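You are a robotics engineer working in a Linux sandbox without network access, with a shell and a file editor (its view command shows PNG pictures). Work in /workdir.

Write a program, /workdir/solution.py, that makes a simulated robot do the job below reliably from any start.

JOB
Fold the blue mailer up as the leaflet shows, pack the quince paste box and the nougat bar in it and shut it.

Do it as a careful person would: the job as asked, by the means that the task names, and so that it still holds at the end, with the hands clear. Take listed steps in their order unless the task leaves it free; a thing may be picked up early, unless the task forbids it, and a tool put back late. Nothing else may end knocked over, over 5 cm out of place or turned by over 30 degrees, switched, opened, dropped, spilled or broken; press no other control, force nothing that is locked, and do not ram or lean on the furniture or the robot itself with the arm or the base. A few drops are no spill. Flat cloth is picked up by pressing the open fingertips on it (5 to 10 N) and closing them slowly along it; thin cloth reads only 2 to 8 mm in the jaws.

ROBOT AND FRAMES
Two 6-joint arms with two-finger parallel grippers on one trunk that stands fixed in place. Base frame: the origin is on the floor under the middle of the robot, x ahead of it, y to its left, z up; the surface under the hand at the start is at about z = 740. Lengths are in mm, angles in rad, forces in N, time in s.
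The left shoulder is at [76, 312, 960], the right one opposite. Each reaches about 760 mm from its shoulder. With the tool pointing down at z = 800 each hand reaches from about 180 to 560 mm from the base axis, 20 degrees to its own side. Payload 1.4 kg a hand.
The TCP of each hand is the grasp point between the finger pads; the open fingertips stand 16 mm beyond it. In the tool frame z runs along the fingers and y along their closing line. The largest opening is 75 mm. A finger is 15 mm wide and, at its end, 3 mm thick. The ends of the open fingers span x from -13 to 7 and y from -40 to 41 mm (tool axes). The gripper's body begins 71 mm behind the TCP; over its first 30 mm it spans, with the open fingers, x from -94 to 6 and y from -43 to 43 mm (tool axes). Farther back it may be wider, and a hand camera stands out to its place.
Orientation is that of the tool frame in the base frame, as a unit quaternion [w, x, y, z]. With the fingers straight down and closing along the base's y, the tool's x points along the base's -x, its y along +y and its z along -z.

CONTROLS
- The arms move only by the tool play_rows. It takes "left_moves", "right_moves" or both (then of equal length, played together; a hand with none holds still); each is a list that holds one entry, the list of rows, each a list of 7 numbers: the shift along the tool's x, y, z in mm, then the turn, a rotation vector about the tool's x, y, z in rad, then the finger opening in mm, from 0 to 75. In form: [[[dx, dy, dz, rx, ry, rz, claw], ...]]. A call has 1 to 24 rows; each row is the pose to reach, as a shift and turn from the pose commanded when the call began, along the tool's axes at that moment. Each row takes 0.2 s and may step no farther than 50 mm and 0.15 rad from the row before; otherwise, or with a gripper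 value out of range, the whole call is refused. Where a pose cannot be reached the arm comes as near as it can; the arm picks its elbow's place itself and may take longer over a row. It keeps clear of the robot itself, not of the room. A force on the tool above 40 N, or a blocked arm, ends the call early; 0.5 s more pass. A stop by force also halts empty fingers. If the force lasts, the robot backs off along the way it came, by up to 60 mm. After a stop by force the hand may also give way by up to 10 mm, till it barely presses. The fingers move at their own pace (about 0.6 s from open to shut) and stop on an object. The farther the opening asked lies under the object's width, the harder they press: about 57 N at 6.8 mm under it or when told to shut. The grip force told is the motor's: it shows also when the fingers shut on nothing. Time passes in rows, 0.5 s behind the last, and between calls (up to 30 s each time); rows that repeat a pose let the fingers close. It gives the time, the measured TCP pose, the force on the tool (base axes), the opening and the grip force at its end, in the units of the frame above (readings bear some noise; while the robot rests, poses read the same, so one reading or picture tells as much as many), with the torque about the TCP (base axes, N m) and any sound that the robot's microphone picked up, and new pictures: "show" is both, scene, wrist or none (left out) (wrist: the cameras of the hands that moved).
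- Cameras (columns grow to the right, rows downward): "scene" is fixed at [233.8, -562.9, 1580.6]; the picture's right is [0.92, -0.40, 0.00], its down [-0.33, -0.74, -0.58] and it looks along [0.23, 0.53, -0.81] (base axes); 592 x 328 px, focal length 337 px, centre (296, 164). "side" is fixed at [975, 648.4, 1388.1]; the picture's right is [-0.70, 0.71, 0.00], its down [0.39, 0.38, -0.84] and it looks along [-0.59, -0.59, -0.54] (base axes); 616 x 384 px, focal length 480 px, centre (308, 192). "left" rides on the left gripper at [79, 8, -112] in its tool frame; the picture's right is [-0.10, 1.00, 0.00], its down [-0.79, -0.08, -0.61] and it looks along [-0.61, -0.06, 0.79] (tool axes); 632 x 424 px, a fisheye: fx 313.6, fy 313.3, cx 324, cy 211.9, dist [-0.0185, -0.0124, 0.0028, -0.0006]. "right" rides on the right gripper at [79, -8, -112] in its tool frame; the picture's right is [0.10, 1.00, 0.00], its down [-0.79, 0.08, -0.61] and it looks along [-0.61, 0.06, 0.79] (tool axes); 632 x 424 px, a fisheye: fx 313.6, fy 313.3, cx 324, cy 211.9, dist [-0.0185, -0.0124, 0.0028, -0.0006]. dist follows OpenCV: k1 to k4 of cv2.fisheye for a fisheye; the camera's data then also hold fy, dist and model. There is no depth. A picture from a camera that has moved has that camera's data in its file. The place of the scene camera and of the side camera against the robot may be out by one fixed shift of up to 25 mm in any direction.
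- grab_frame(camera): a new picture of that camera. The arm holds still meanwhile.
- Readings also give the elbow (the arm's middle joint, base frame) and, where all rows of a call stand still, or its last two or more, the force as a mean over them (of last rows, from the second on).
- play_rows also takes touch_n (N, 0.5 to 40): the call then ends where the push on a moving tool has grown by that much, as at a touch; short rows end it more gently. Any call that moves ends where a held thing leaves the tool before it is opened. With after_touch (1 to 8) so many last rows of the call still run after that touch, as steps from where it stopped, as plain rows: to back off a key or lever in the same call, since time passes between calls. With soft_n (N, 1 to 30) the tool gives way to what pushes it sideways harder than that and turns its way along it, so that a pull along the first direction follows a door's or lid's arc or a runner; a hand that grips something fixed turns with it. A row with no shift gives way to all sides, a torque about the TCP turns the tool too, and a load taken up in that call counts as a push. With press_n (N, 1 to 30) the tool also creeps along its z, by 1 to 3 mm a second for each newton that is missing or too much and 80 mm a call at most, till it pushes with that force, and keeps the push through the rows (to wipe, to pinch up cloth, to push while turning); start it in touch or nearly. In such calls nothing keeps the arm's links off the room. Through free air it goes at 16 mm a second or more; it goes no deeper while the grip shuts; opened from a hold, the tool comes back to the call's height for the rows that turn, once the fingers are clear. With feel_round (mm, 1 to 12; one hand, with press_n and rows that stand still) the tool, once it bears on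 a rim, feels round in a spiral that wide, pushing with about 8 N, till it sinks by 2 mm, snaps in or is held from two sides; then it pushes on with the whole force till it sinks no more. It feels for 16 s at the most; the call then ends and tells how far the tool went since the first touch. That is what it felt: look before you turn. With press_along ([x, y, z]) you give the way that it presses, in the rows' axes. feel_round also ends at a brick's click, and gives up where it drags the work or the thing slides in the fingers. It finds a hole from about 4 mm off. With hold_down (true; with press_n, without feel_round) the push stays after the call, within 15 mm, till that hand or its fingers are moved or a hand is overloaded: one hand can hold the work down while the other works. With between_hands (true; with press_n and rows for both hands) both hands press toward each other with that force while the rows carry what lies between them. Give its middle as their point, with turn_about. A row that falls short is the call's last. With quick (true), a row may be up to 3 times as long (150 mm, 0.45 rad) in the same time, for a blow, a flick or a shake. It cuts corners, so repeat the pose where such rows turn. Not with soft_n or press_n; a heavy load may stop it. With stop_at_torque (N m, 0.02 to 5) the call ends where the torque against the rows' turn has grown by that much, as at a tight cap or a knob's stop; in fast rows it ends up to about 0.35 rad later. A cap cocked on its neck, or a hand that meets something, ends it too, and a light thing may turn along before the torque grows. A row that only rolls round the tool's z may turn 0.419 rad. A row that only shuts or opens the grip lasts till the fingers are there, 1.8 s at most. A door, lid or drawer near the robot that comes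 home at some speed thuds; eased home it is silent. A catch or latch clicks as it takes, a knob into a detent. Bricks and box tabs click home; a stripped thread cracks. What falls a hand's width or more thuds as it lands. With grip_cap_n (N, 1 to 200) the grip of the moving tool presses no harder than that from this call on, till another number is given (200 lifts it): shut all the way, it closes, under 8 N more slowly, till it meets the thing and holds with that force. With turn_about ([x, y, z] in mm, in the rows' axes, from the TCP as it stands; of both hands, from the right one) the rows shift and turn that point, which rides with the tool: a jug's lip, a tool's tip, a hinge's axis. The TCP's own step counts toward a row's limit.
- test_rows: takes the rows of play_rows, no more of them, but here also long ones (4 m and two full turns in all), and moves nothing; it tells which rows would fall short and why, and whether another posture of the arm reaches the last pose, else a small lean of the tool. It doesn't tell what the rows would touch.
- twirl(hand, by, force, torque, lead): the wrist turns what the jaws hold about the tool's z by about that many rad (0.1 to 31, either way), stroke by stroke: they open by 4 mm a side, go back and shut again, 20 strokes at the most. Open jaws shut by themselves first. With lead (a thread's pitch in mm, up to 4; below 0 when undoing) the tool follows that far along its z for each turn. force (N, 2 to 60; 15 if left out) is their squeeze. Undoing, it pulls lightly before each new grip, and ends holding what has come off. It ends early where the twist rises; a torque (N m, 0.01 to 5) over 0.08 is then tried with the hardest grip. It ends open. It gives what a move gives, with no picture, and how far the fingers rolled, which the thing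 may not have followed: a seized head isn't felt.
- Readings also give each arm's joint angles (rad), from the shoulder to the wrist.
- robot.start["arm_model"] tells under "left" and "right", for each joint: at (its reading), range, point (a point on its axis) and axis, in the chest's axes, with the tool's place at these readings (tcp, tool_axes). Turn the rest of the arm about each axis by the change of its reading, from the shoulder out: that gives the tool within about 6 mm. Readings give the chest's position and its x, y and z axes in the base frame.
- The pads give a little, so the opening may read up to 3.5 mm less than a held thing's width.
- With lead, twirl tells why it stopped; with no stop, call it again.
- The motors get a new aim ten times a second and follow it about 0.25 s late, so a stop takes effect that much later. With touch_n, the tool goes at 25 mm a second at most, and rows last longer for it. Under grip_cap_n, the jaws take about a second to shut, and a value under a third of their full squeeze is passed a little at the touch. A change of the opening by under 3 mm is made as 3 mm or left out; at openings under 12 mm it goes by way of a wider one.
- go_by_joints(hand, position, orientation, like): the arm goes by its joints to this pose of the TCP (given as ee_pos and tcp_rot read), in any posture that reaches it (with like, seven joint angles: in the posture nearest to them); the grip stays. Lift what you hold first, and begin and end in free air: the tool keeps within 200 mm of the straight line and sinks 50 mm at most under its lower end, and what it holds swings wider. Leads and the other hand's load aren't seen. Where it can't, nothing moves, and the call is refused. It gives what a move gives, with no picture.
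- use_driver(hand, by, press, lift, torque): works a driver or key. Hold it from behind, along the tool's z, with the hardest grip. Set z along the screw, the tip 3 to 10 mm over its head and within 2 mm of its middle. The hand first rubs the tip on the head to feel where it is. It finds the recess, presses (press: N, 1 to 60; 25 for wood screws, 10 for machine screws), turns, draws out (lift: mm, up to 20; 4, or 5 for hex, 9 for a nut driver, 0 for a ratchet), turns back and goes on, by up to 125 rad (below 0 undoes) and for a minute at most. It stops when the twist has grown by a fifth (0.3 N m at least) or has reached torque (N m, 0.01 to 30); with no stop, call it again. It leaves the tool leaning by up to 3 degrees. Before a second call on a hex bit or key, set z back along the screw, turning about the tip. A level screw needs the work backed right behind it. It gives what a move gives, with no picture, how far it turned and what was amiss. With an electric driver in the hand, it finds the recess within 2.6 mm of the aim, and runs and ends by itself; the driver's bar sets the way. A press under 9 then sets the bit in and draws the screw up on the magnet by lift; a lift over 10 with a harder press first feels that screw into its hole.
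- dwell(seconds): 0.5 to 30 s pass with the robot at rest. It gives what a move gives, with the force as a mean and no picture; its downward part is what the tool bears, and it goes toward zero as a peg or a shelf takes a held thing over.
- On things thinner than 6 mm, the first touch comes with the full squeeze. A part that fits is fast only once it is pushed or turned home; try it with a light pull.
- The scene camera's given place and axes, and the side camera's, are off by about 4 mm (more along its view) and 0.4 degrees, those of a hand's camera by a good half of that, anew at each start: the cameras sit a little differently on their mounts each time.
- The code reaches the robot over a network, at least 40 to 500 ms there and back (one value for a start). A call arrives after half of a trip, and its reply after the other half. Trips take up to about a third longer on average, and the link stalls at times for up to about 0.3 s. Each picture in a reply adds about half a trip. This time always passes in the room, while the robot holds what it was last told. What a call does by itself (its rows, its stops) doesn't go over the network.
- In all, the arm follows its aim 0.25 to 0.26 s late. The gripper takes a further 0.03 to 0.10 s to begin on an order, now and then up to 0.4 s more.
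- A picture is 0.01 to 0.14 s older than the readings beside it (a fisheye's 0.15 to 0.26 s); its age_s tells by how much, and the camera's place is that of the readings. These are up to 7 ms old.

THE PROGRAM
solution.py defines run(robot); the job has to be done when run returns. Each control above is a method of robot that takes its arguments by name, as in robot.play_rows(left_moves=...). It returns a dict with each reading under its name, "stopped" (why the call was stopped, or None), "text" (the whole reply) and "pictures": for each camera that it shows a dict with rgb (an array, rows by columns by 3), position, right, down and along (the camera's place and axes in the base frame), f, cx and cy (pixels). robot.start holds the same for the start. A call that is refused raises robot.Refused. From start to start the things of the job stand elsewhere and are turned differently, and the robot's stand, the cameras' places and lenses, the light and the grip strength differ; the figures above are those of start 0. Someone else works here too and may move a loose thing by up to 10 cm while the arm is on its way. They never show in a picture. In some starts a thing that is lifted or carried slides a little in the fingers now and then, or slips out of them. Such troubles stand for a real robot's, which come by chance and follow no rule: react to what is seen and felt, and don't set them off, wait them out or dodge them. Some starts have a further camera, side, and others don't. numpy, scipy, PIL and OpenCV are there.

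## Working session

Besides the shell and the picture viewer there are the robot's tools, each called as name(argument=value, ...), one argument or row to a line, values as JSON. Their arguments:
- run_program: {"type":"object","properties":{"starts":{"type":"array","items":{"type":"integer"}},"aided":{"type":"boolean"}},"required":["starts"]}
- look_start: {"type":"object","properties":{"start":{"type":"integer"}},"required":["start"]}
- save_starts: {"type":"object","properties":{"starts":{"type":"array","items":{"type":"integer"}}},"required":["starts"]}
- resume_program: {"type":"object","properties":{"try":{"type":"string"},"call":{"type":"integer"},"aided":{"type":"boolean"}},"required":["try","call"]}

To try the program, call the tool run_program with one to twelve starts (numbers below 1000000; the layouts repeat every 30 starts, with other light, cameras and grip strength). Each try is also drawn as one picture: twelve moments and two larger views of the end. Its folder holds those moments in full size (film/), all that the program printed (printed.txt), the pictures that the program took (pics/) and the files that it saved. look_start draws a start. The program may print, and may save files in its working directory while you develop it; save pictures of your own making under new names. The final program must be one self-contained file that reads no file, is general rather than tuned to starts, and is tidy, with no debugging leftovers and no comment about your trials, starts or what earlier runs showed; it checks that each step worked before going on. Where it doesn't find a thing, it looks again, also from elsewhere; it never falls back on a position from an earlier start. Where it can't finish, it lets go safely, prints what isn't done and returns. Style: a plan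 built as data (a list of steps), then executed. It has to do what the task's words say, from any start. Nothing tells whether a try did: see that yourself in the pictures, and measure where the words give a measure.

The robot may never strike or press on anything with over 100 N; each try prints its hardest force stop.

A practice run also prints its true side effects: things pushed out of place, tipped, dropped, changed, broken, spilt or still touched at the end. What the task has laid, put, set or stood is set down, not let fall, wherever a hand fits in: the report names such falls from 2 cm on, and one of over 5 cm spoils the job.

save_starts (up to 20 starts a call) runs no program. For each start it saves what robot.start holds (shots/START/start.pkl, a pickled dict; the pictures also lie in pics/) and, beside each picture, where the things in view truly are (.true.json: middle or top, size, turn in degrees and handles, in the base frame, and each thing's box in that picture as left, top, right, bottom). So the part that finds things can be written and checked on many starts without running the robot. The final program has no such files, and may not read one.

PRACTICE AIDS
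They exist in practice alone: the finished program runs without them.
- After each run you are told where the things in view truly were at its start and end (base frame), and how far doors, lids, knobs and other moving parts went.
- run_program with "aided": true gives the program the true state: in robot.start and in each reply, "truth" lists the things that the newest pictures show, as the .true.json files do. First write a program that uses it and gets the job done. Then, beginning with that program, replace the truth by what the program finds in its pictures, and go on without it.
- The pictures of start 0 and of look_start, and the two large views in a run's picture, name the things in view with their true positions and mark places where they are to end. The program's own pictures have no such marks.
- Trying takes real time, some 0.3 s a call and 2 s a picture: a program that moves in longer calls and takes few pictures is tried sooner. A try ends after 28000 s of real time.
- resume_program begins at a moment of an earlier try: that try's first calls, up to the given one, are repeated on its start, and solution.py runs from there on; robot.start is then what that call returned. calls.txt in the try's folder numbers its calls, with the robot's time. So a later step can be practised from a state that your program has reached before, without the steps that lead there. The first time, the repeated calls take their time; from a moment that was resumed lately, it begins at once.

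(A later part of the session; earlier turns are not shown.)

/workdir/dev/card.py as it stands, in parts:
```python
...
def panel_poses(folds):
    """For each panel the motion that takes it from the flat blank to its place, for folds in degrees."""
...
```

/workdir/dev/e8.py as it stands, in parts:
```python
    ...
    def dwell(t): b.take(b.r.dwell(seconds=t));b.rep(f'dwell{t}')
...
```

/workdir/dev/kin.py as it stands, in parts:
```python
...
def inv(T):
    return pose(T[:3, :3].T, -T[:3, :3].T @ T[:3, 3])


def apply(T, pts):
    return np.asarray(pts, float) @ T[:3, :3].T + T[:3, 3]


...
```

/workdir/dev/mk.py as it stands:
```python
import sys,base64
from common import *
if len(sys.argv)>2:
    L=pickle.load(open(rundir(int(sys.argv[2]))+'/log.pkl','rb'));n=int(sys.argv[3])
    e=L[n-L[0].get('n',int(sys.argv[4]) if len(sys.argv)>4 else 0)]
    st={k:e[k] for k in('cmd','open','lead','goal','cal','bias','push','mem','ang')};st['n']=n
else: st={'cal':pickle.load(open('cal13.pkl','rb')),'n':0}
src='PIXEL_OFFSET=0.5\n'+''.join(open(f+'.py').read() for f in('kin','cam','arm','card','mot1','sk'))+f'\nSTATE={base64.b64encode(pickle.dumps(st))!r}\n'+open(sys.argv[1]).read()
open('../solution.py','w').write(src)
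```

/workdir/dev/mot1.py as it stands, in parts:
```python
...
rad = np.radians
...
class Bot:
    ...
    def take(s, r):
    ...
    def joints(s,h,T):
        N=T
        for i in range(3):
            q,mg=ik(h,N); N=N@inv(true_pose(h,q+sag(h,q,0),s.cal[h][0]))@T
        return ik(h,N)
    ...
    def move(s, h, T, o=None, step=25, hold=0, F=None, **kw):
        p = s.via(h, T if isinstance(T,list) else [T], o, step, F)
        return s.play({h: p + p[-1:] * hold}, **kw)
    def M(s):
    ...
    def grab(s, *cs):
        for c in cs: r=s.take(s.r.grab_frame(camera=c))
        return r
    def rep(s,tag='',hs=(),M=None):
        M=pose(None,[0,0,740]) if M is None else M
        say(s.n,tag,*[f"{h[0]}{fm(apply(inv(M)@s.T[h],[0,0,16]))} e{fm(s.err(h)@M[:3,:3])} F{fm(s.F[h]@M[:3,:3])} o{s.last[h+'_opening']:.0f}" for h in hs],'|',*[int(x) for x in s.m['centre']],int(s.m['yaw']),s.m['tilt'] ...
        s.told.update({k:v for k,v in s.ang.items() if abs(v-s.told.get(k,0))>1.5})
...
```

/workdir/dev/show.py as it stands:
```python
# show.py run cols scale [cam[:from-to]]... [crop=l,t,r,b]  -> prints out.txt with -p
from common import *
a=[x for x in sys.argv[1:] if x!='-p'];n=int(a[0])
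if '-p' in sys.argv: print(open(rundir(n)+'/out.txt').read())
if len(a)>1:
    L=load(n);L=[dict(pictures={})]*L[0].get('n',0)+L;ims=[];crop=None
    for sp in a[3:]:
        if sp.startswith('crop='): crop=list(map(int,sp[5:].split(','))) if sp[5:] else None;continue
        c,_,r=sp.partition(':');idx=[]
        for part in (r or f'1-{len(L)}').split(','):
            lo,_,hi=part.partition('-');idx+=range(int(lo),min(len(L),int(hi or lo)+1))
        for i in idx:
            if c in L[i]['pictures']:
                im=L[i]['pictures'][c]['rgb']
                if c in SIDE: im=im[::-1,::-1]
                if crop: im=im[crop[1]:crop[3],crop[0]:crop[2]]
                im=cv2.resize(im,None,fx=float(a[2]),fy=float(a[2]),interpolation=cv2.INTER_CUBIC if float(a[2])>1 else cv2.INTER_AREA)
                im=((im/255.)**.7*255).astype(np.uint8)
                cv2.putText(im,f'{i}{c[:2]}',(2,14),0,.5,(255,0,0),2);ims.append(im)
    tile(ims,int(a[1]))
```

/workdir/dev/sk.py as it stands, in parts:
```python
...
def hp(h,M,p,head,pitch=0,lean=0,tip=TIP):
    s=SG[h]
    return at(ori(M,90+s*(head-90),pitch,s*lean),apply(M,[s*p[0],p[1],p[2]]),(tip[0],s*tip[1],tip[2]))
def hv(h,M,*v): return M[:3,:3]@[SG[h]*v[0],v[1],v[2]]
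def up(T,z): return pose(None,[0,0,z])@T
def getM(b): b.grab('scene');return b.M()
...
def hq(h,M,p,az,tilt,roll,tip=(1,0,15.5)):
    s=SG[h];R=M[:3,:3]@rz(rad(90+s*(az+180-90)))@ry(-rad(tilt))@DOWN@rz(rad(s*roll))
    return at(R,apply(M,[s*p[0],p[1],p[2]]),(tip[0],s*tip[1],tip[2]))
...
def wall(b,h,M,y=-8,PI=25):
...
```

resume_program(
  try="050_start13",
  call=334,
  aided=true,
)

```text
start 13: the program ran to its end; ended at 1089 s after 22 calls; force stops 0; side effects: none; picture: runs/051_start13/film.png
truly, at the start (base frame, mm): blue mailer middle [440.0, -37.0, 741.0], turned -93.0 degrees; quince paste box middle [431.0, 290.0, 749.0], turned 40.0 degrees; blue mailer inside top [444.0, -37.0, 743.0], turned -93.0 degrees; nougat bar middle [467.0, -312.0, 748.0], turned 39.0 degrees; blue mailer left front ear middle [357.0, 89.0, 741.0], turned to -0.0 degrees (shut 90.0, open 0.0); blue mailer left wall top middle [449.0, 128.0, 741.0], turned to 0.0 degrees (shut 90.0, open 0.0); blue mailer left outer wall middle [447.0, 93.0, 741.0], turned to -0.0 degrees (shut 90.0, open 0.0); blue mailer left inner wall middle [451.0, 162.0, 741.0], turned to 0.0 degrees (shut 90.0, open 0.0); blue mailer front wall middle [350.0, -32.0, 741.0], turned to 0.0 degrees (shut 90.0, open 0.0); blue mailer left back ear middle [535.0, 79.0, 741.0], turned to 0.0 degrees (shut 90.0, open 0.0); blue mailer right front ear middle [344.0, -153.0, 741.0], turned to -0.0 degrees (shut 90.0, open 0.0); blue mailer back wall middle [530.0, -42.0, 741.0], turned to -0.0 degrees (shut 90.0, open 0.0); blue mailer right outer wall middle [433.0, -167.0, 741.0], turned to -0.0 degrees (shut 90.0, open 0.0); blue mailer left lid wing middle [626.0, 63.0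, 741.0], turned to 0.0 degrees (shut 90.0, open 0.0); blue mailer right inner wall middle [429.0, -236.0, 741.0], turned to 0.0 degrees (shut 90.0, open 0.0); blue mailer right wall top middle [431.0, -201.0, 741.0], turned to 0.0 degrees (shut 90.0, open 0.0)
truly, at the end (base frame, mm): blue mailer middle [462.0, 24.0, 741.0], turned -54.0 degrees; quince paste box middle [452.0, 35.0, 752.0], turned -55.0 degrees; blue mailer inside top [465.0, 26.0, 743.0], turned -54.0 degrees; nougat bar middle [467.0, 9.0, 770.0], turned 125.0 degrees; blue mailer back wall middle [509.0, 58.0, 773.0], turned to 90.8 degrees (shut 90.0, open 0.0); blue mailer lid middle [509.0, 58.0, 862.0], turned to -1.3 degrees (shut 90.0, open 0.0); blue mailer front wall middle [414.0, -11.0, 773.0], turned to 90.6 degrees (shut 90.0, open 0.0); blue mailer left inner wall middle [408.0, 98.0, 775.0], turned to 97.7 degrees (shut 90.0, open 0.0); blue mailer tuck flap middle [489.0, 43.0, 932.0], turned to 64.2 degrees (shut 90.0, open 0.0); blue mailer left outer wall middle [404.0, 104.0, 773.0], turned to 89.6 degrees (shut 90.0, open 0.0); blue mailer left wall top middle [406.0, 101.0, 805.0], turned to 81.6 degrees (shut 90.0, open 0.0); blue mailer right lid wing middle [541.0, -27.0, 863.0], turned to 88.0 degrees (shut 90.0, open 0.0); blue mailer right wall top middle [517.0, -54.0, 805.0], turned to 80.7 degrees (shut 90.0, open 0.0); blue mailer left lid wing middle [439.0, 116.0, 863.0], turned to 87.1 degrees (shut 90.0, open 0.0); blue mailer right inner wall middle [515.0, -51.0, 775.0], turned to 98.5 degrees (shut 90.0, open 0.0); blue mailer right outer wall middle [519.0, -57.0, 773.0], turned to 89.6 degrees (shut 90.0, open 0.0)
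truly, parts that move: blue mailer left front ear turns from 90 (shut) to 0 (open) degrees: -0 at the start, -0 to 89.5 on the way, 89.5 at the end; blue mailer left wall top turns from 90 (shut) to 0 (open) degrees: 0 at the start, 0 to 81.6 on the way, 81.6 at the end; blue mailer left outer wall turns from 90 (shut) to 0 (open) degrees: -0 at the start, -0 to 89.6 on the way, 89.6 at the end; blue mailer left inner wall turns from 90 (shut) to 0 (open) degrees: 0 at the start, 0 to 97.9 on the way, 97.7 at the end; blue mailer front wall turns from 90 (shut) to 0 (open) degrees: 0 at the start, 0 to 91.2 on the way, 90.6 at the end; blue mailer left back ear turns from 90 (shut) to 0 (open) degrees: 0 at the start, 0 to 89.5 on the way, 89.5 at the end; blue mailer right front ear turns from 90 (shut) to 0 (open) degrees: -0 at the start, -0 to -0 on the way, -0 at the end; blue mailer back wall turns from 90 (shut) to 0 (open) degrees: -0 at the start, -0 to 91.2 on the way, 90.8 at the end
```

```bash
cd /workdir/dev; python3 show.py -1 5 0.5 right:338-400 -p
```

```text
336 pinch r(1,50,207) e(1,-5,-6) F(2,2,1) o2 | 461 23 741 -55 0 lfe90 lT82 lO90 lI98 F90 lbe90 rfe90 B89 rO90 lW87 rI98 rT81 rbe90 rW88 T35
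337 (-5, 50, 55, 0, 2) r(1,38,199) e(0,-7,-4) F(0,0,4) o2 | 461 23 742 -55 0 T54
338 (-8, 75, 72, 0, 3) r(1,42,188) e(0,-1,-4) F(0,-1,5) o2 | 461 23 743 -55 1 L-2 T76
339 (-12, 100, 90, 0, 4) r(1,47,177) e(0,-1,-1) F(1,-2,5) o2 | 461 23 744 -55 2 T98
340 (-12, 100, 88, 30, 6) r(0,47,161) e(-1,-1,-4) F(0,-2,6) o31 | 461 23 742 -55 0
341 (-10, 106, 75, 40, 6) r(0,36,155) e(-1,-3,-1) F(1,-1,5) o40 | 461 23 741 -55 0 L-0 T103
342 (0, 115, 65, 45, 6) r(1,17,147) e(0,-1,2) F(0,0,6) o46 | 461 23 741 -55 0 L6 T111
343 (15, 115, 65, 45, 6) r(0,-5,136) e(0,2,4) F(1,1,4) o46 | 461 23 741 -55 0 B91 L15 T113
344 (30, 115, 65, 45, 6) r(2,-39,86) e(1,-11,-29) F(-1,1,1) o45 | 461 22 741 -55 0 L-1 T64
345 (45, 118, 65, 45, 6) r(2,-42,87) e(1,0,-5) F(-1,0,4) o45 | 461 22 741 -55 0
346 (55, 118, 65, 0, 6) r(7,-36,89) e(6,4,-5) F(0,1,-2) o0 | 461 22 741 -55 0
347 (66, 115, 63, 0, 6) r(9,-38,76) e(8,9,2) F(1,-1,1) o0 | 461 22 741 -55 0
347  l(-9,69,20) e(0,1,-8) F(2,3,-1) o0 | 461 22 741 -55 0
348 off r(6,-33,137) e(-1,6,4) F(0,-2,0) o0 | 461 22 741 -55 0
349 shut r(10,-56,79) e(3,-14,-19) F(0,-2,0) o0 | 461 22 741 -55 0
350 shut r(11,-59,65) e(4,-18,-19) F(1,-1,6) o0 | 461 22 741 -55 0
351 shut r(10,-58,64) e(4,-16,-1) F(3,-7,15) o0 | 462 23 741 -54 0
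352 shut r(11,-58,63) e(4,-17,-2) F(3,-8,23) o0 | 462 24 741 -54 0
353 shut r(12,-62,56) e(5,-21,-8) F(3,-7,28) o0 | 462 24 741 -54 0
354 off r(11,-43,115) e(4,-1,-3) F(0,-1,-1) o0 | 462 24 741 -54 0
356  | 462 24 741 -54 0
```

View /workdir/dev/m.png

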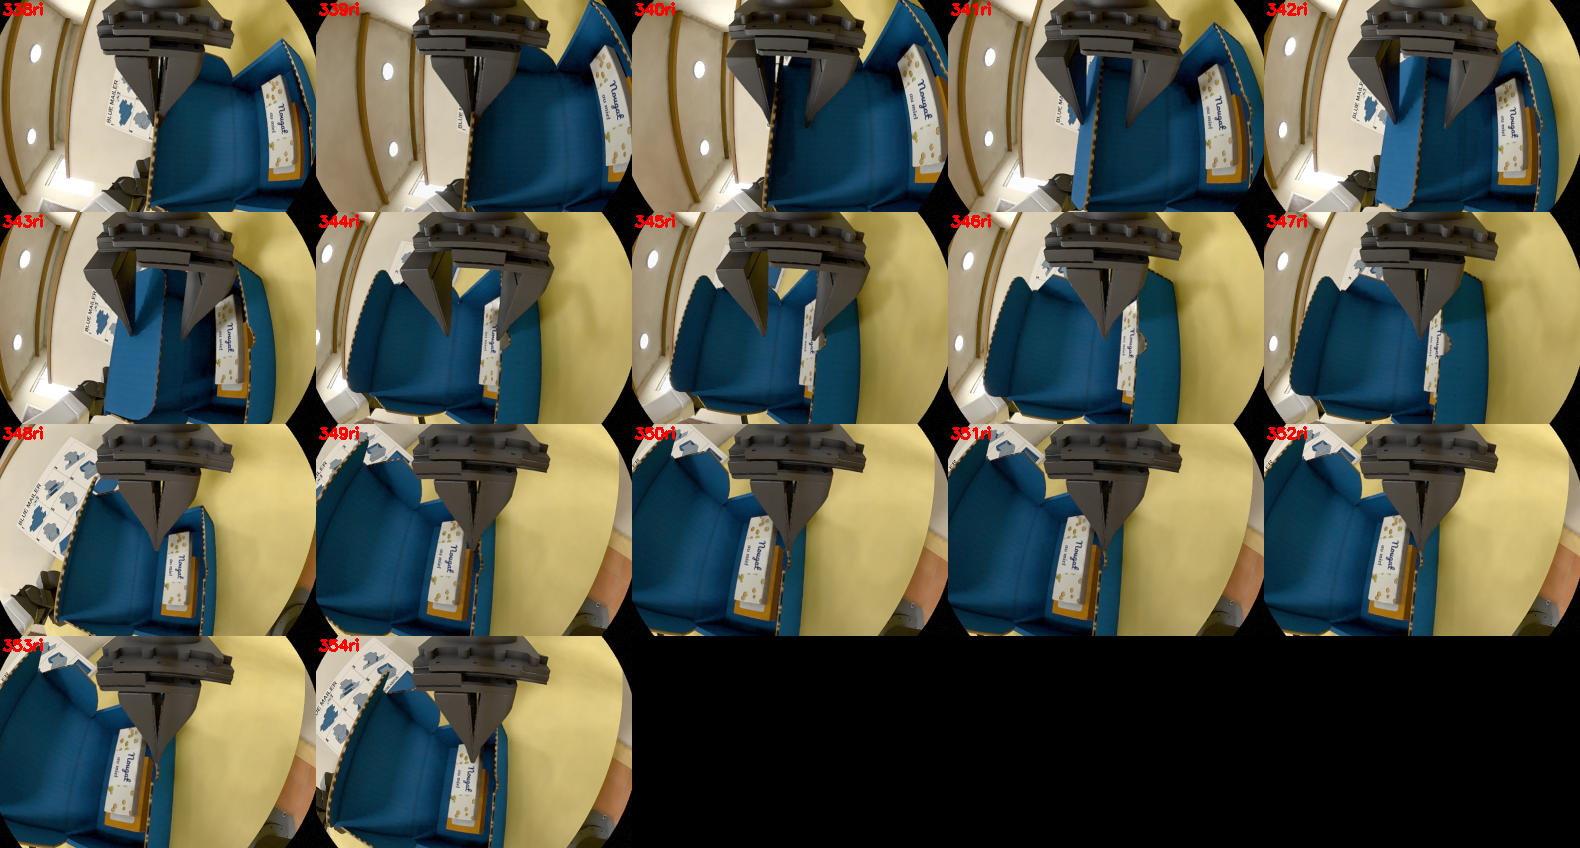

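```bash
cd /workdir/dev; cat >> sk.py <<'E'
def track(b,h,steps,tag,M,gain=.7):
    for s in steps:
        b.move(h,s,step=6,F=b.push[h],show='both')
        b.bias[h]=b.bias[h]+gain*(b.joints(h,b.goal[h])[0]-b.joints(h,b.T[h])[0]);b.rep(tag,[h],M)
def onT2(h,M,L,t,lean,o,r=35,pitch=-10):
    W=M@panel_poses({'B':90,'L':L,'T':t})['T'];p=apply(inv(M)@W,[0,236.4+r,0]);return hp(h,M,p,0,pitch,lean,(1,-o/2,15.5))
E
cat > e17.py <<'E'
def exp(b):
    h='right';g='left';M=getM(b)
    def S(L,t,lean,o,N,r=35): return dict(T=onT2(h,M,L,t,lean,o,r),o=o,F=hv(h,M,0,np.sin(rad(L)),-np.cos(rad(L)))*N)
    b.move(h,[hp(h,M,(0,-70,200),0,-10,35),dict(T=up(S(0,64,25,40,0)['T'],30),o=40),dict(S(0,64,25,40,0),step=6)],hold=1);b.rep('on',[h],M)
    track(b,h,[S(L,t,l,40,N) for L,t,l,N in((5,72,25,2),(10,82,25,4),(15,90,25,6),(22,94,25,6),(30,98,27,6),(38,105,30,6),(45,114,33,6),(51,117,36,6),(57,117,40,6),(62,117,43,6),(67,115,45,6))],'tuck',M)
    b.rep('',[g],M);b.bias[h]*=0
    b.move(h,[dict(S(67,100,45,40,0),n=4),hp(h,M,(0,-70,115),0,-10,35),dict(T=hp(h,M,(0,-35,125),0,-10,20),o=0)],step=10,show='both');b.rep('off',[h],M)
    track(b,h,[dict(T=hp(h,M,(0,59-95*np.sin(rad(L)),66+95*np.cos(rad(L))),0,-10,20),F=(0,0,-N)) for L,N in((64,0),(70,2),(75,3),(80,3),(85,3),(90,4),(90,10))],'shut',M);b.bias[h]*=0
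    b.move(h,hp(h,M,(0,-42,120),0,-10,25),step=8,show='both');b.rep('off',[h],M);b.take(b.r.dwell(seconds=20));b.grab('scene');b.rep()
E
python3 mk.py e17.py 51 354
```

```text
(no output)
```

resume_program(
  try="051_start13",
  call=354,
  aided=true,
)

```text
start 13: the program ran to its end; ended at 1121 s after 24 calls; force stops 0; side effects: none; picture: runs/052_start13/film.png
truly, at the start (base frame, mm): blue mailer middle [440.0, -37.0, 741.0], turned -93.0 degrees; quince paste box middle [431.0, 290.0, 749.0], turned 40.0 degrees; blue mailer inside top [444.0, -37.0, 743.0], turned -93.0 degrees; nougat bar middle [467.0, -312.0, 748.0], turned 39.0 degrees; blue mailer left front ear middle [357.0, 89.0, 741.0], turned to -0.0 degrees (shut 90.0, open 0.0); blue mailer left wall top middle [449.0, 128.0, 741.0], turned to 0.0 degrees (shut 90.0, open 0.0); blue mailer left outer wall middle [447.0, 93.0, 741.0], turned to -0.0 degrees (shut 90.0, open 0.0); blue mailer left inner wall middle [451.0, 162.0, 741.0], turned to 0.0 degrees (shut 90.0, open 0.0); blue mailer front wall middle [350.0, -32.0, 741.0], turned to 0.0 degrees (shut 90.0, open 0.0); blue mailer left back ear middle [535.0, 79.0, 741.0], turned to 0.0 degrees (shut 90.0, open 0.0); blue mailer right front ear middle [344.0, -153.0, 741.0], turned to -0.0 degrees (shut 90.0, open 0.0); blue mailer back wall middle [530.0, -42.0, 741.0], turned to -0.0 degrees (shut 90.0, open 0.0); blue mailer right outer wall middle [433.0, -167.0, 741.0], turned to -0.0 degrees (shut 90.0, open 0.0); blue mailer left lid wing middle [626.0, 63.0, 741.0], turned to 0.0 degrees (shut 90.0, open 0.0); blue mailer right inner wall middle [429.0, -236.0, 741.0], turned to 0.0 degrees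 (shut 90.0, open 0.0); blue mailer right wall top middle [431.0, -201.0, 741.0], turned to 0.0 degrees (shut 90.0, open 0.0)
truly, at the end (base frame, mm): blue mailer middle [460.0, 21.0, 741.0], turned -54.0 degrees; quince paste box middle [451.0, 32.0, 752.0], turned -55.0 degrees; blue mailer inside top [463.0, 24.0, 743.0], turned -54.0 degrees; nougat bar middle [465.0, 7.0, 770.0], turned 125.0 degrees; blue mailer back wall middle [507.0, 56.0, 773.0], turned to 89.9 degrees (shut 90.0, open 0.0); blue mailer tuck flap middle [447.0, 12.0, 909.0], turned to 67.0 degrees (shut 90.0, open 0.0); blue mailer lid middle [489.0, 43.0, 857.0], turned to 23.9 degrees (shut 90.0, open 0.0); blue mailer front wall middle [412.0, -14.0, 773.0], turned to 89.2 degrees (shut 90.0, open 0.0); blue mailer right lid wing middle [523.0, -41.0, 848.0], turned to 88.1 degrees (shut 90.0, open 0.0); blue mailer left inner wall middle [406.0, 95.0, 775.0], turned to 97.7 degrees (shut 90.0, open 0.0); blue mailer left outer wall middle [402.0, 101.0, 773.0], turned to 89.6 degrees (shut 90.0, open 0.0); blue mailer left wall top middle [404.0, 98.0, 805.0], turned to 81.6 degrees (shut 90.0, open 0.0); blue mailer left lid wing middle [419.0, 101.0, 848.0], turned to 87.2 degrees (shut 90.0, open 0.0); blue mailer right wall top middle [516.0, -55.0, 805.0], turned to 80.7 degrees (shut 90.0, open 0.0); blue mailer right inner wall middle [514.0, -52.0, 775.0], turned to 98.5 degrees (shut 90.0, open 0.0); blue mailer left front ear middle [377.0, 79.0, 772.0], turned to 89.5 degrees (shut 90.0, open 0.0)
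truly, parts that move: blue mailer left front ear turns from 90 (shut) to 0 (open) degrees: -0 at the start, -0 to 89.5 on the way, 89.5 at the end; blue mailer left wall top turns from 90 (shut) to 0 (open) degrees: 0 at the start, 0 to 81.6 on the way, 81.6 at the end; blue mailer left outer wall turns from 90 (shut) to 0 (open) degrees: -0 at the start, -0 to 89.6 on the way, 89.6 at the end; blue mailer left inner wall turns from 90 (shut) to 0 (open) degrees: 0 at the start, 0 to 97.7 on the way, 97.7 at the end; blue mailer front wall turns from 90 (shut) to 0 (open) degrees: 0 at the start, 0 to 91.2 on the way, 89.2 at the end; blue mailer left back ear turns from 90 (shut) to 0 (open) degrees: 0 at the start, 0 to 0 on the way, 0 at the end; blue mailer right front ear turns from 90 (shut) to 0 (open) degrees: -0 at the start, -0 to -0 on the way, -0 at the end; blue mailer back wall turns from 90 (shut) to 0 (open) degrees: -0 at the start, -0 to 91.2 on the way, 89.9 at the end
```

```bash
cd /workdir/dev; python3 show.py -1 5 0.5 right:360-400 -p
```

```text
356 on r(2,46,206) e(1,-1,3) F(0,3,2) o40 | 461 24 741 -54 0 lfe90 lT82 lO90 lI98 F91 lbe90 rfe90 B91 rO90 lW87 rI98 rT81 rbe90 rW88 T65
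357 tuck r(2,33,190) e(1,-1,-6) F(1,4,2) o40 | 461 24 741 -54 0 L6 T84
358 tuck r(3,21,179) e(2,-1,-7) F(0,3,3) o40 | 461 24 741 -54 0 L11 T94
359 tuck r(3,16,172) e(2,2,-3) F(1,3,3) o40 | 461 24 741 -54 0 L15 T100
360 tuck r(2,7,165) e(1,5,1) F(0,3,2) o40 | 461 24 741 -54 0 T104
361 tuck r(2,-2,159) e(1,7,8) F(0,2,4) o40 | 461 24 741 -54 0 L21
362 tuck r(2,-14,143) e(1,2,6) F(0,2,3) o40 | 461 24 741 -54 0 L30 T109
363 tuck r(1,-16,132) e(1,3,8) F(0,1,2) o40 | 461 24 741 -54 0 L35 T116
364 tuck r(0,-19,120) e(-1,3,6) F(0,0,4) o40 | 462 24 741 -54 0 L41 T122
365 tuck r(1,-22,110) e(0,4,5) F(0,-1,2) o40 | 462 24 741 -54 0 L47 T123
366 tuck r(0,-26,98) e(-1,3,2) F(1,-2,4) o40 | 462 24 741 -54 0 L55
367 tuck r(0,-28,93) e(-1,4,5) F(0,-2,5) o40 | 462 24 741 -54 0 L58
367  l(-6,65,20) e(1,1,-8) F(2,3,-1) o0 | 462 24 741 -54 0
368 off r(4,-32,128) e(-3,2,4) F(-1,-3,1) o0 | 462 23 741 -54 0 L36 T111
369 shut r(4,-35,104) e(-3,-10,-2) F(0,-4,1) o0 | 462 23 741 -54 0 T121
370 shut r(6,-37,90) e(0,-7,-7) F(0,-1,2) o0 | 462 23 741 -54 0 L35 T115
371 shut r(8,-38,79) e(1,-6,-10) F(0,-2,2) o0 | 462 23 741 -54 0
372 shut r(7,-37,75) e(1,-3,-6) F(0,-2,2) o0 | 462 23 741 -54 0
373 shut r(8,-34,74) e(2,1,1) F(-1,-2,2) o0 | 462 23 741 -54 0 L33 T116
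374 shut r(8,-36,61) e(1,-1,-4) F(1,-1,3) o0 | 462 23 741 -54 0 L31 T109
375 shut r(9,-45,47) e(2,-10,-17) F(-2,-1,5) o0 | 462 23 741 -54 0 L35
376 off r(7,-43,116) e(0,-2,-2) F(0,2,0) o0 | 460 21 741 -54 0 L24 T67
378  | 460 21 741 -54 0
```

View /workdir/dev/m.png

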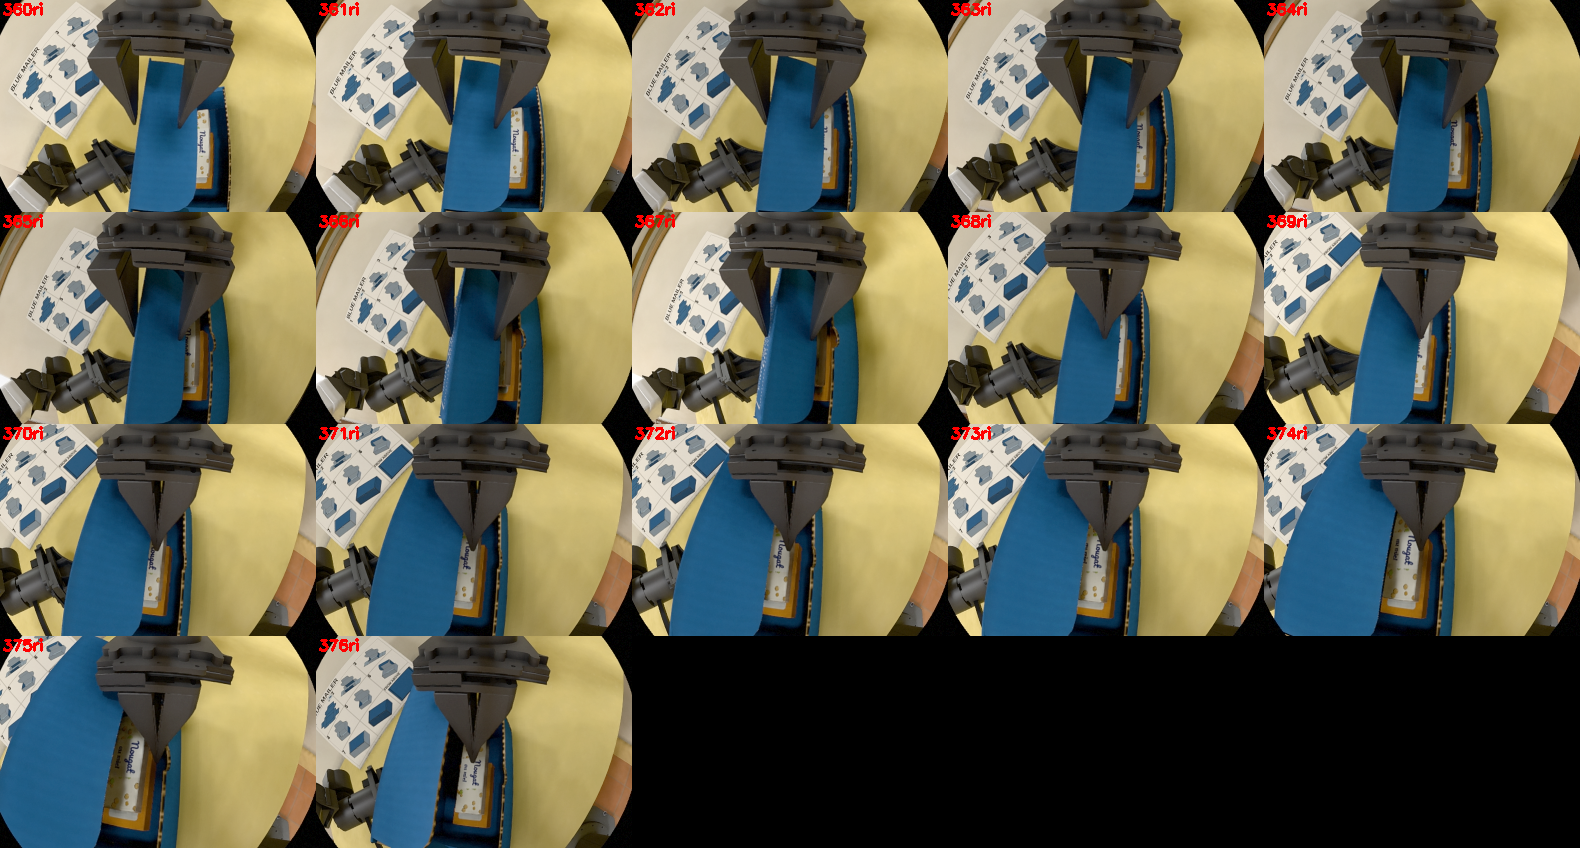

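```bash
cd /workdir/dev; cat >> sk.py <<'E'
def onL(h,M,L,s,lean,o,pitch=-10):
    W=M@panel_poses({'B':90,'L':L})['L'];p=apply(inv(M)@W,[0,122+s,0]);return hp(h,M,p,0,pitch,lean,(1,o/2,15.5))
E
cat > e17.py <<'E'
def exp(b):
    h='right';g='left';M=getM(b)
    def U(L,s,lean,o,fy,fz): return dict(T=onL(h,M,L,s,lean,o),o=o,F=hv(h,M,0,fy,-fz))
    b.bias[h]*=0
    track(b,h,[U(*a) for a in((64,84,40,42,2,5),(70,84,33,42,2,5),(75,84,22,42,1.5,5),(77,84,8,42,1,5),(78,84,3,70,0,4),(84,84,3,70,0,5),(90,84,3,70,0,6),(90,84,3,70,0,12))],'shut',M);b.bias[h]*=0
    b.move(h,up(b.goal[h],50),step=8,show='both');b.rep('off',[h],M);b.move(g,hq(g,M,(100,120,70),35,55,90));b.take(b.r.dwell(seconds=30));b.grab('scene',h);b.rep()
E
python3 mk.py e17.py 52 367
```

```text
(no output)
```

resume_program(
  try="052_start13",
  call=367,
  aided=true,
)

```text
start 13: the program ran to its end; ended at 1131 s after 14 calls; force stops 0; side effects: none; picture: runs/053_start13/film.png
truly, at the start (base frame, mm): blue mailer middle [440.0, -37.0, 741.0], turned -93.0 degrees; quince paste box middle [431.0, 290.0, 749.0], turned 40.0 degrees; blue mailer inside top [444.0, -37.0, 743.0], turned -93.0 degrees; nougat bar middle [467.0, -312.0, 748.0], turned 39.0 degrees; blue mailer left front ear middle [357.0, 89.0, 741.0], turned to -0.0 degrees (shut 90.0, open 0.0); blue mailer left wall top middle [449.0, 128.0, 741.0], turned to 0.0 degrees (shut 90.0, open 0.0); blue mailer left outer wall middle [447.0, 93.0, 741.0], turned to -0.0 degrees (shut 90.0, open 0.0); blue mailer left inner wall middle [451.0, 162.0, 741.0], turned to 0.0 degrees (shut 90.0, open 0.0); blue mailer front wall middle [350.0, -32.0, 741.0], turned to 0.0 degrees (shut 90.0, open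 0.0); blue mailer left back ear middle [535.0, 79.0, 741.0], turned to 0.0 degrees (shut 90.0, open 0.0); blue mailer right front ear middle [344.0, -153.0, 741.0], turned to -0.0 degrees (shut 90.0, open 0.0); blue mailer back wall middle [530.0, -42.0, 741.0], turned to -0.0 degrees (shut 90.0, open 0.0); blue mailer right outer wall middle [433.0, -167.0, 741.0], turned to -0.0 degrees (shut 90.0, open 0.0); blue mailer left lid wing middle [626.0, 63.0, 741.0], turned to 0.0 degrees (shut 90.0, open 0.0); blue mailer right inner wall middle [429.0, -236.0, 741.0], turned to 0.0 degrees (shut 90.0, open 0.0); blue mailer right wall top middle [431.0, -201.0, 741.0], turned to 0.0 degrees (shut 90.0, open 0.0)
truly, at the end (base frame, mm): blue mailer middle [456.0, 19.0, 741.0], turned -55.0 degrees; nougat bar middle [461.0, 5.0, 770.0], turned 124.0 degrees; blue mailer lid middle [457.0, 19.0, 802.0], turned to 91.1 degrees (shut 90.0, open 0.0); blue mailer front wall middle [408.0, -15.0, 773.0], turned to 89.2 degrees (shut 90.0, open 0.0); blue mailer tuck flap middle [410.0, -13.0, 772.0], turned to 88.5 degrees (shut 90.0, open 0.0); blue mailer right wall top middle [511.0, -59.0, 805.0], turned to 80.7 degrees (shut 90.0, open 0.0); blue mailer left wall top middle [402.0, 97.0, 805.0], turned to 81.6 degrees (shut 90.0, open 0.0); blue mailer right lid wing middle [507.0, -53.0, 779.0], turned to 89.1 degrees (shut 90.0, open 0.0); blue mailer right inner wall middle [508.0, -56.0, 775.0], turned to 98.5 degrees (shut 90.0, open 0.0); blue mailer left lid wing middle [407.0, 91.0, 779.0], turned to 89.1 degrees (shut 90.0, open 0.0); blue mailer left front ear middle [375.0, 79.0, 772.0], turned to 89.5 degrees (shut 90.0, open 0.0); blue mailer left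 outer wall middle [401.0, 100.0, 773.0], turned to 89.6 degrees (shut 90.0, open 0.0); blue mailer right outer wall middle [512.0, -62.0, 773.0], turned to 89.6 degrees (shut 90.0, open 0.0); blue mailer left inner wall middle [405.0, 94.0, 775.0], turned to 97.7 degrees (shut 90.0, open 0.0); blue mailer back wall middle [505.0, 52.0, 773.0], turned to 91.2 degrees (shut 90.0, open 0.0)
truly, parts that move: blue mailer left front ear turns from 90 (shut) to 0 (open) degrees: -0 at the start, -0 to 89.5 on the way, 89.5 at the end; blue mailer left wall top turns from 90 (shut) to 0 (open) degrees: 0 at the start, 0 to 81.6 on the way, 81.6 at the end; blue mailer left outer wall turns from 90 (shut) to 0 (open) degrees: -0 at the start, -0 to 89.6 on the way, 89.6 at the end; blue mailer left inner wall turns from 90 (shut) to 0 (open) degrees: 0 at the start, 0 to 97.7 on the way, 97.7 at the end; blue mailer front wall turns from 90 (shut) to 0 (open) degrees: 0 at the start, 0 to 90.6 on the way, 89.2 at the end; blue mailer left back ear turns from 90 (shut) to 0 (open) degrees: 0 at the start, 0 to 0 on the way, 0 at the end; blue mailer right front ear turns from 90 (shut) to 0 (open) degrees: -0 at the start, -0 to -0 on the way, -0 at the end; blue mailer back wall turns from 90 (shut) to 0 (open) degrees: -0 at the start, -0 to 91.2 on the way, 91.2 at the end
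```

```bash
cd /workdir/dev; python3 show.py -1 5 0.5 right:369-400 -p
```

```text
369 shut r(1,-30,85) e(1,2,-3) F(-1,-2,4) o41 | 462 24 741 -54 0 lfe90 lT82 lO90 lI98 F91 lbe90 rfe90 B91 rO90 lW88 rI98 rT81 L64 rbe90 rW88 T120
370 shut r(1,-35,81) e(1,2,-2) F(-1,-1,2) o41 | 462 23 741 -54 0 L69 T113
371 shut r(1,-37,80) e(0,4,1) F(-1,-2,3) o41 | 462 23 741 -54 0 L73 T103
372 shut r(2,-37,82) e(1,6,1) F(-1,0,2) o40 | 462 23 741 -54 0 L75
373 shut r(3,-57,82) e(3,1,1) F(0,-2,1) o71 | 457 20 741 -55 0 T101
374 shut r(2,-63,68) e(1,-3,-4) F(0,1,3) o71 | 457 19 741 -55 0 L86 T93
375 shut r(2,-62,62) e(1,-2,-1) F(1,1,4) o71 | 457 19 741 -55 0 L91 T88
376 shut r(3,-63,61) e(2,-3,-2) F(1,-2,12) o71 | 457 19 741 -55 0
377 off r(4,-58,110) e(3,2,-4) F(1,0,-1) o71 | 456 19 741 -55 0
381  | 456 19 741 -55 0
```

View /workdir/dev/m.png

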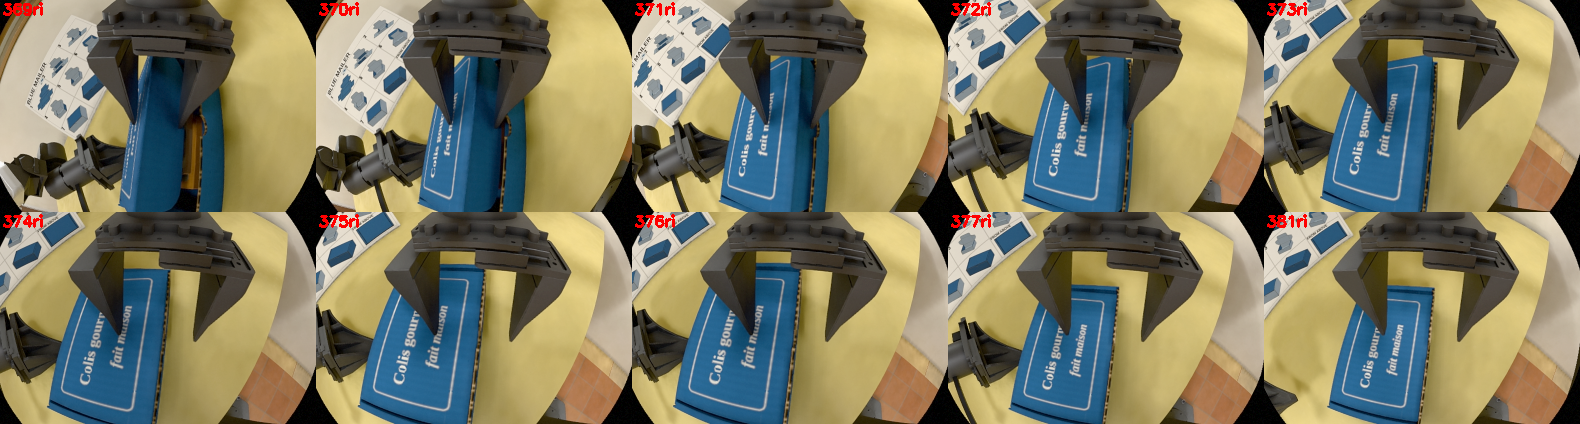

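```bash
cd /workdir/dev
cat fit0.py; cat fit2.py | head -60; cat bundle3.py
```

```text
from common import *
HALF=[(0,-111),(7,-114),(10,-121.5),(95,-121.5),(128,-121.5),(147.5,-108),(147.5,-61),(147.5,-59),(168,-59),(168,-56),(230,-56),(230,56),(168,56),(168,59),(147.5,59),(147.5,108),(128,121.5),(87,121.5),(110,133),(128,155),(138,180),(138,205),(100,232),(87,236),(78,236),(78,278),(73,289),(62,293),(0,293)]
def outline(half,step=4):
    P=np.array(list(half)+[(-x,y) for x,y in half[-2:0:-1]],float);pts=[];nn=[]
    for a,b in zip(P,np.roll(P,-1,0)):
        l=np.linalg.norm(b-a)
        if l<5: continue
        d=(b-a)/l;n=int(max(1,(l-4)//step))
        for s in np.linspace(2,l-2,2*n+1)[1::2]: pts.append(a+d*s);nn.append([d[1],-d[0]])
    return np.array(pts),np.array(nn)
def blueness(rgb):
    f=rgb.astype(np.float32);return (f[...,2]-f[...,0])/(f.sum(-1)+30)
def samp(im,uv): 
    uv=uv.astype(np.float32);return cv2.remap(im,uv[...,0],uv[...,1],cv2.INTER_LINEAR)
def edges(v,M,pts,nn,reach):
    P=apply(M,np.c_[pts,np.full(len(pts),3.0)]);N=np.c_[nn,np.zeros(len(nn))]@M[:3,:3].T
    facing=((v.T[:3,3]-P)*N).sum(1)>0;P[facing,2]-=ZF
    uv=v.project(P);t=v.project(P+np.cross([0,0,1],N))-uv;n=np.c_[t[:,1],-t[:,0]];n/=np.linalg.norm(n,axis=1,keepdims=True)
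    n*=np.sign((n*(v.project(P+N)-uv)).sum(1))[:,None]
    s=np.arange(-reach-3,reach+3.01,.5);G=uv[:,None]+s[None,:,None]*n[:,None]
    C=samp(v.rgb.astype(np.float32),G);B=(C[...,2]-C[...,0])/(C.sum(-1)+30);R=C[...,0]
    ok=(B[:,:-12]>.15)&(B[:,12:]<-.1)&(R[:,12:]>80);g=(R[:,7:-5]-R[:,5:-7])*ok
    k=np.argmax(g*np.exp(-(s[6:-6]/reach)**2/2),1);i=np.arange(len(k));good=g[i,k]>10
    # half-level crossing
    W=np.stack([R[i,k+j] for j in range(13)],1);lo=W[:,0];hi=W[:,-1]
    off=s[k+6]+3.25-np.clip((W-lo[:,None])/np.maximum(hi-lo,1)[:,None],0,1).sum(1)*.5
    return P[good],(uv+n*off[:,None])[good],n[good],good,facing
ZF=3
def fitcam(v,M,pts,nn,reaches=(50,40,25,15,8,4,3)):
    for r in reaches:
        P,U,n,_,_=edges(v,M,pts,nn,r);T0=v.T
        f=lambda x:((v.project(P,T0@pose(turn(x[:3]/300),x[3:]))-U)*n).sum(1)
        o=least_squares(lambda x:np.r_[f(x),x*.05],np.zeros(6),loss='cauchy',f_scale=max(.5,r/8));x=o.x;v.T=T0@pose(turn(x[:3]/300),x[3:])
    return len(P),np.median(np.abs(f(x)))
if __name__=='__main__':
    L=load(4);M=truepose(13);pts,nn=outline(HALF);V={}
    acc=[]
    for i,e in enumerate(L):
        for c,p in e['pictures'].items():
            if i>4:
                v=View(p);r=fitcam(v,M,pts,nn);print(i,r[0],round(r[1],2),end=' | ');V[i]=v.T
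                if r[1]<1 and r[0]>100:
                    im=rect(v,M,k=2);acc+=[im[:,500:],im[:,500:0:-1]]
    pickle.dump(V,open('V4.pkl','wb'))
    A=np.array(acc);ok=(A.max(-1)>75)[...,None];im=((A*ok).sum(0,dtype=np.float32)/np.maximum(1,ok.sum(0))).astype(np.uint8)
    im=cv2.resize(im,None,fx=1.5,fy=1.5,interpolation=cv2.INTER_CUBIC)
    for x,y in HALF: cv2.circle(im,(int(x*3),int((310-y)*3)),2,(255,0,0),-1)
    tile([im],1)
from fit0 import *
HALF=[(0,-110.3),(7.9,-113.6),(11.2,-121.5),(95,-121.5),(95,-119.7),(124,-117.7),(148.2,-104),(148.2,-66),(146,-62.5),(146,-60.4),(161,-60.4),(161,-56.1),(228.6,-53.5),(228.6,-43),(228.6,-39),(228.6,-35),(228.6,-31),(228.6,-27),(228.6,-23),(228.6,-19)]
HALF+=[(x,-y) for x,y in HALF[:3:-1]]+[(92,121.5),(89,124),(100,128.3),(110,134.8),(119,143.6),(128,154.5),(139.8,173.7),(139.8,212),(87,229),(87,233),(85,236.4),(81.3,236.4),(81.3,273),(78.6,283),(71,290.4),(61,293),(0,293)]
if __name__=='__main__':
    L=load(4);M=truepose(13);pts,nn=outline(HALF);V=pickle.load(open('V4.pkl','rb'))
    for i in V:
        v=View(list(L[i]['pictures'].values())[0],V[i]);r=fitcam(v,M,pts,nn,(3,2,2));V[i]=v.T
    pickle.dump(V,open('V4.pkl','wb'))
exec(open('bundle.py').read().split('def f(x)')[0].replace(';print(mount[h].round(4).tolist())',''))
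CAL={}
for h in SIDE:
    DD=[(d,d[2]+sag(h,d[2],d[3])) for d in D if d[0]==h]
    def f(x):
        return np.concatenate([((v.project(apply(M,np.c_[p,3-3*fa]),true_pose(h,qq,x)@mount[h]@pose(turn(x[12:15]),x[15:18]))-U)*n).sum(1) for (_,v,q,s,p,N,fa,U,n),qq in DD])
    p=np.r_[np.radians([2]*6+[1]*3),[8]*3,np.radians([.25]*3),[2]*3]
    o=least_squares(lambda x:np.r_[f(x),3*x/p],np.zeros(18),loss='soft_l1',f_scale=.5,x_scale=p);print(np.median(abs(f(o.x))),o.x/p)
    CAL[h]=(o.x,mount[h]@pose(turn(o.x[12:15]),o.x[15:18]))
pickle.dump(CAL,open('cal13.pkl','wb'))
```

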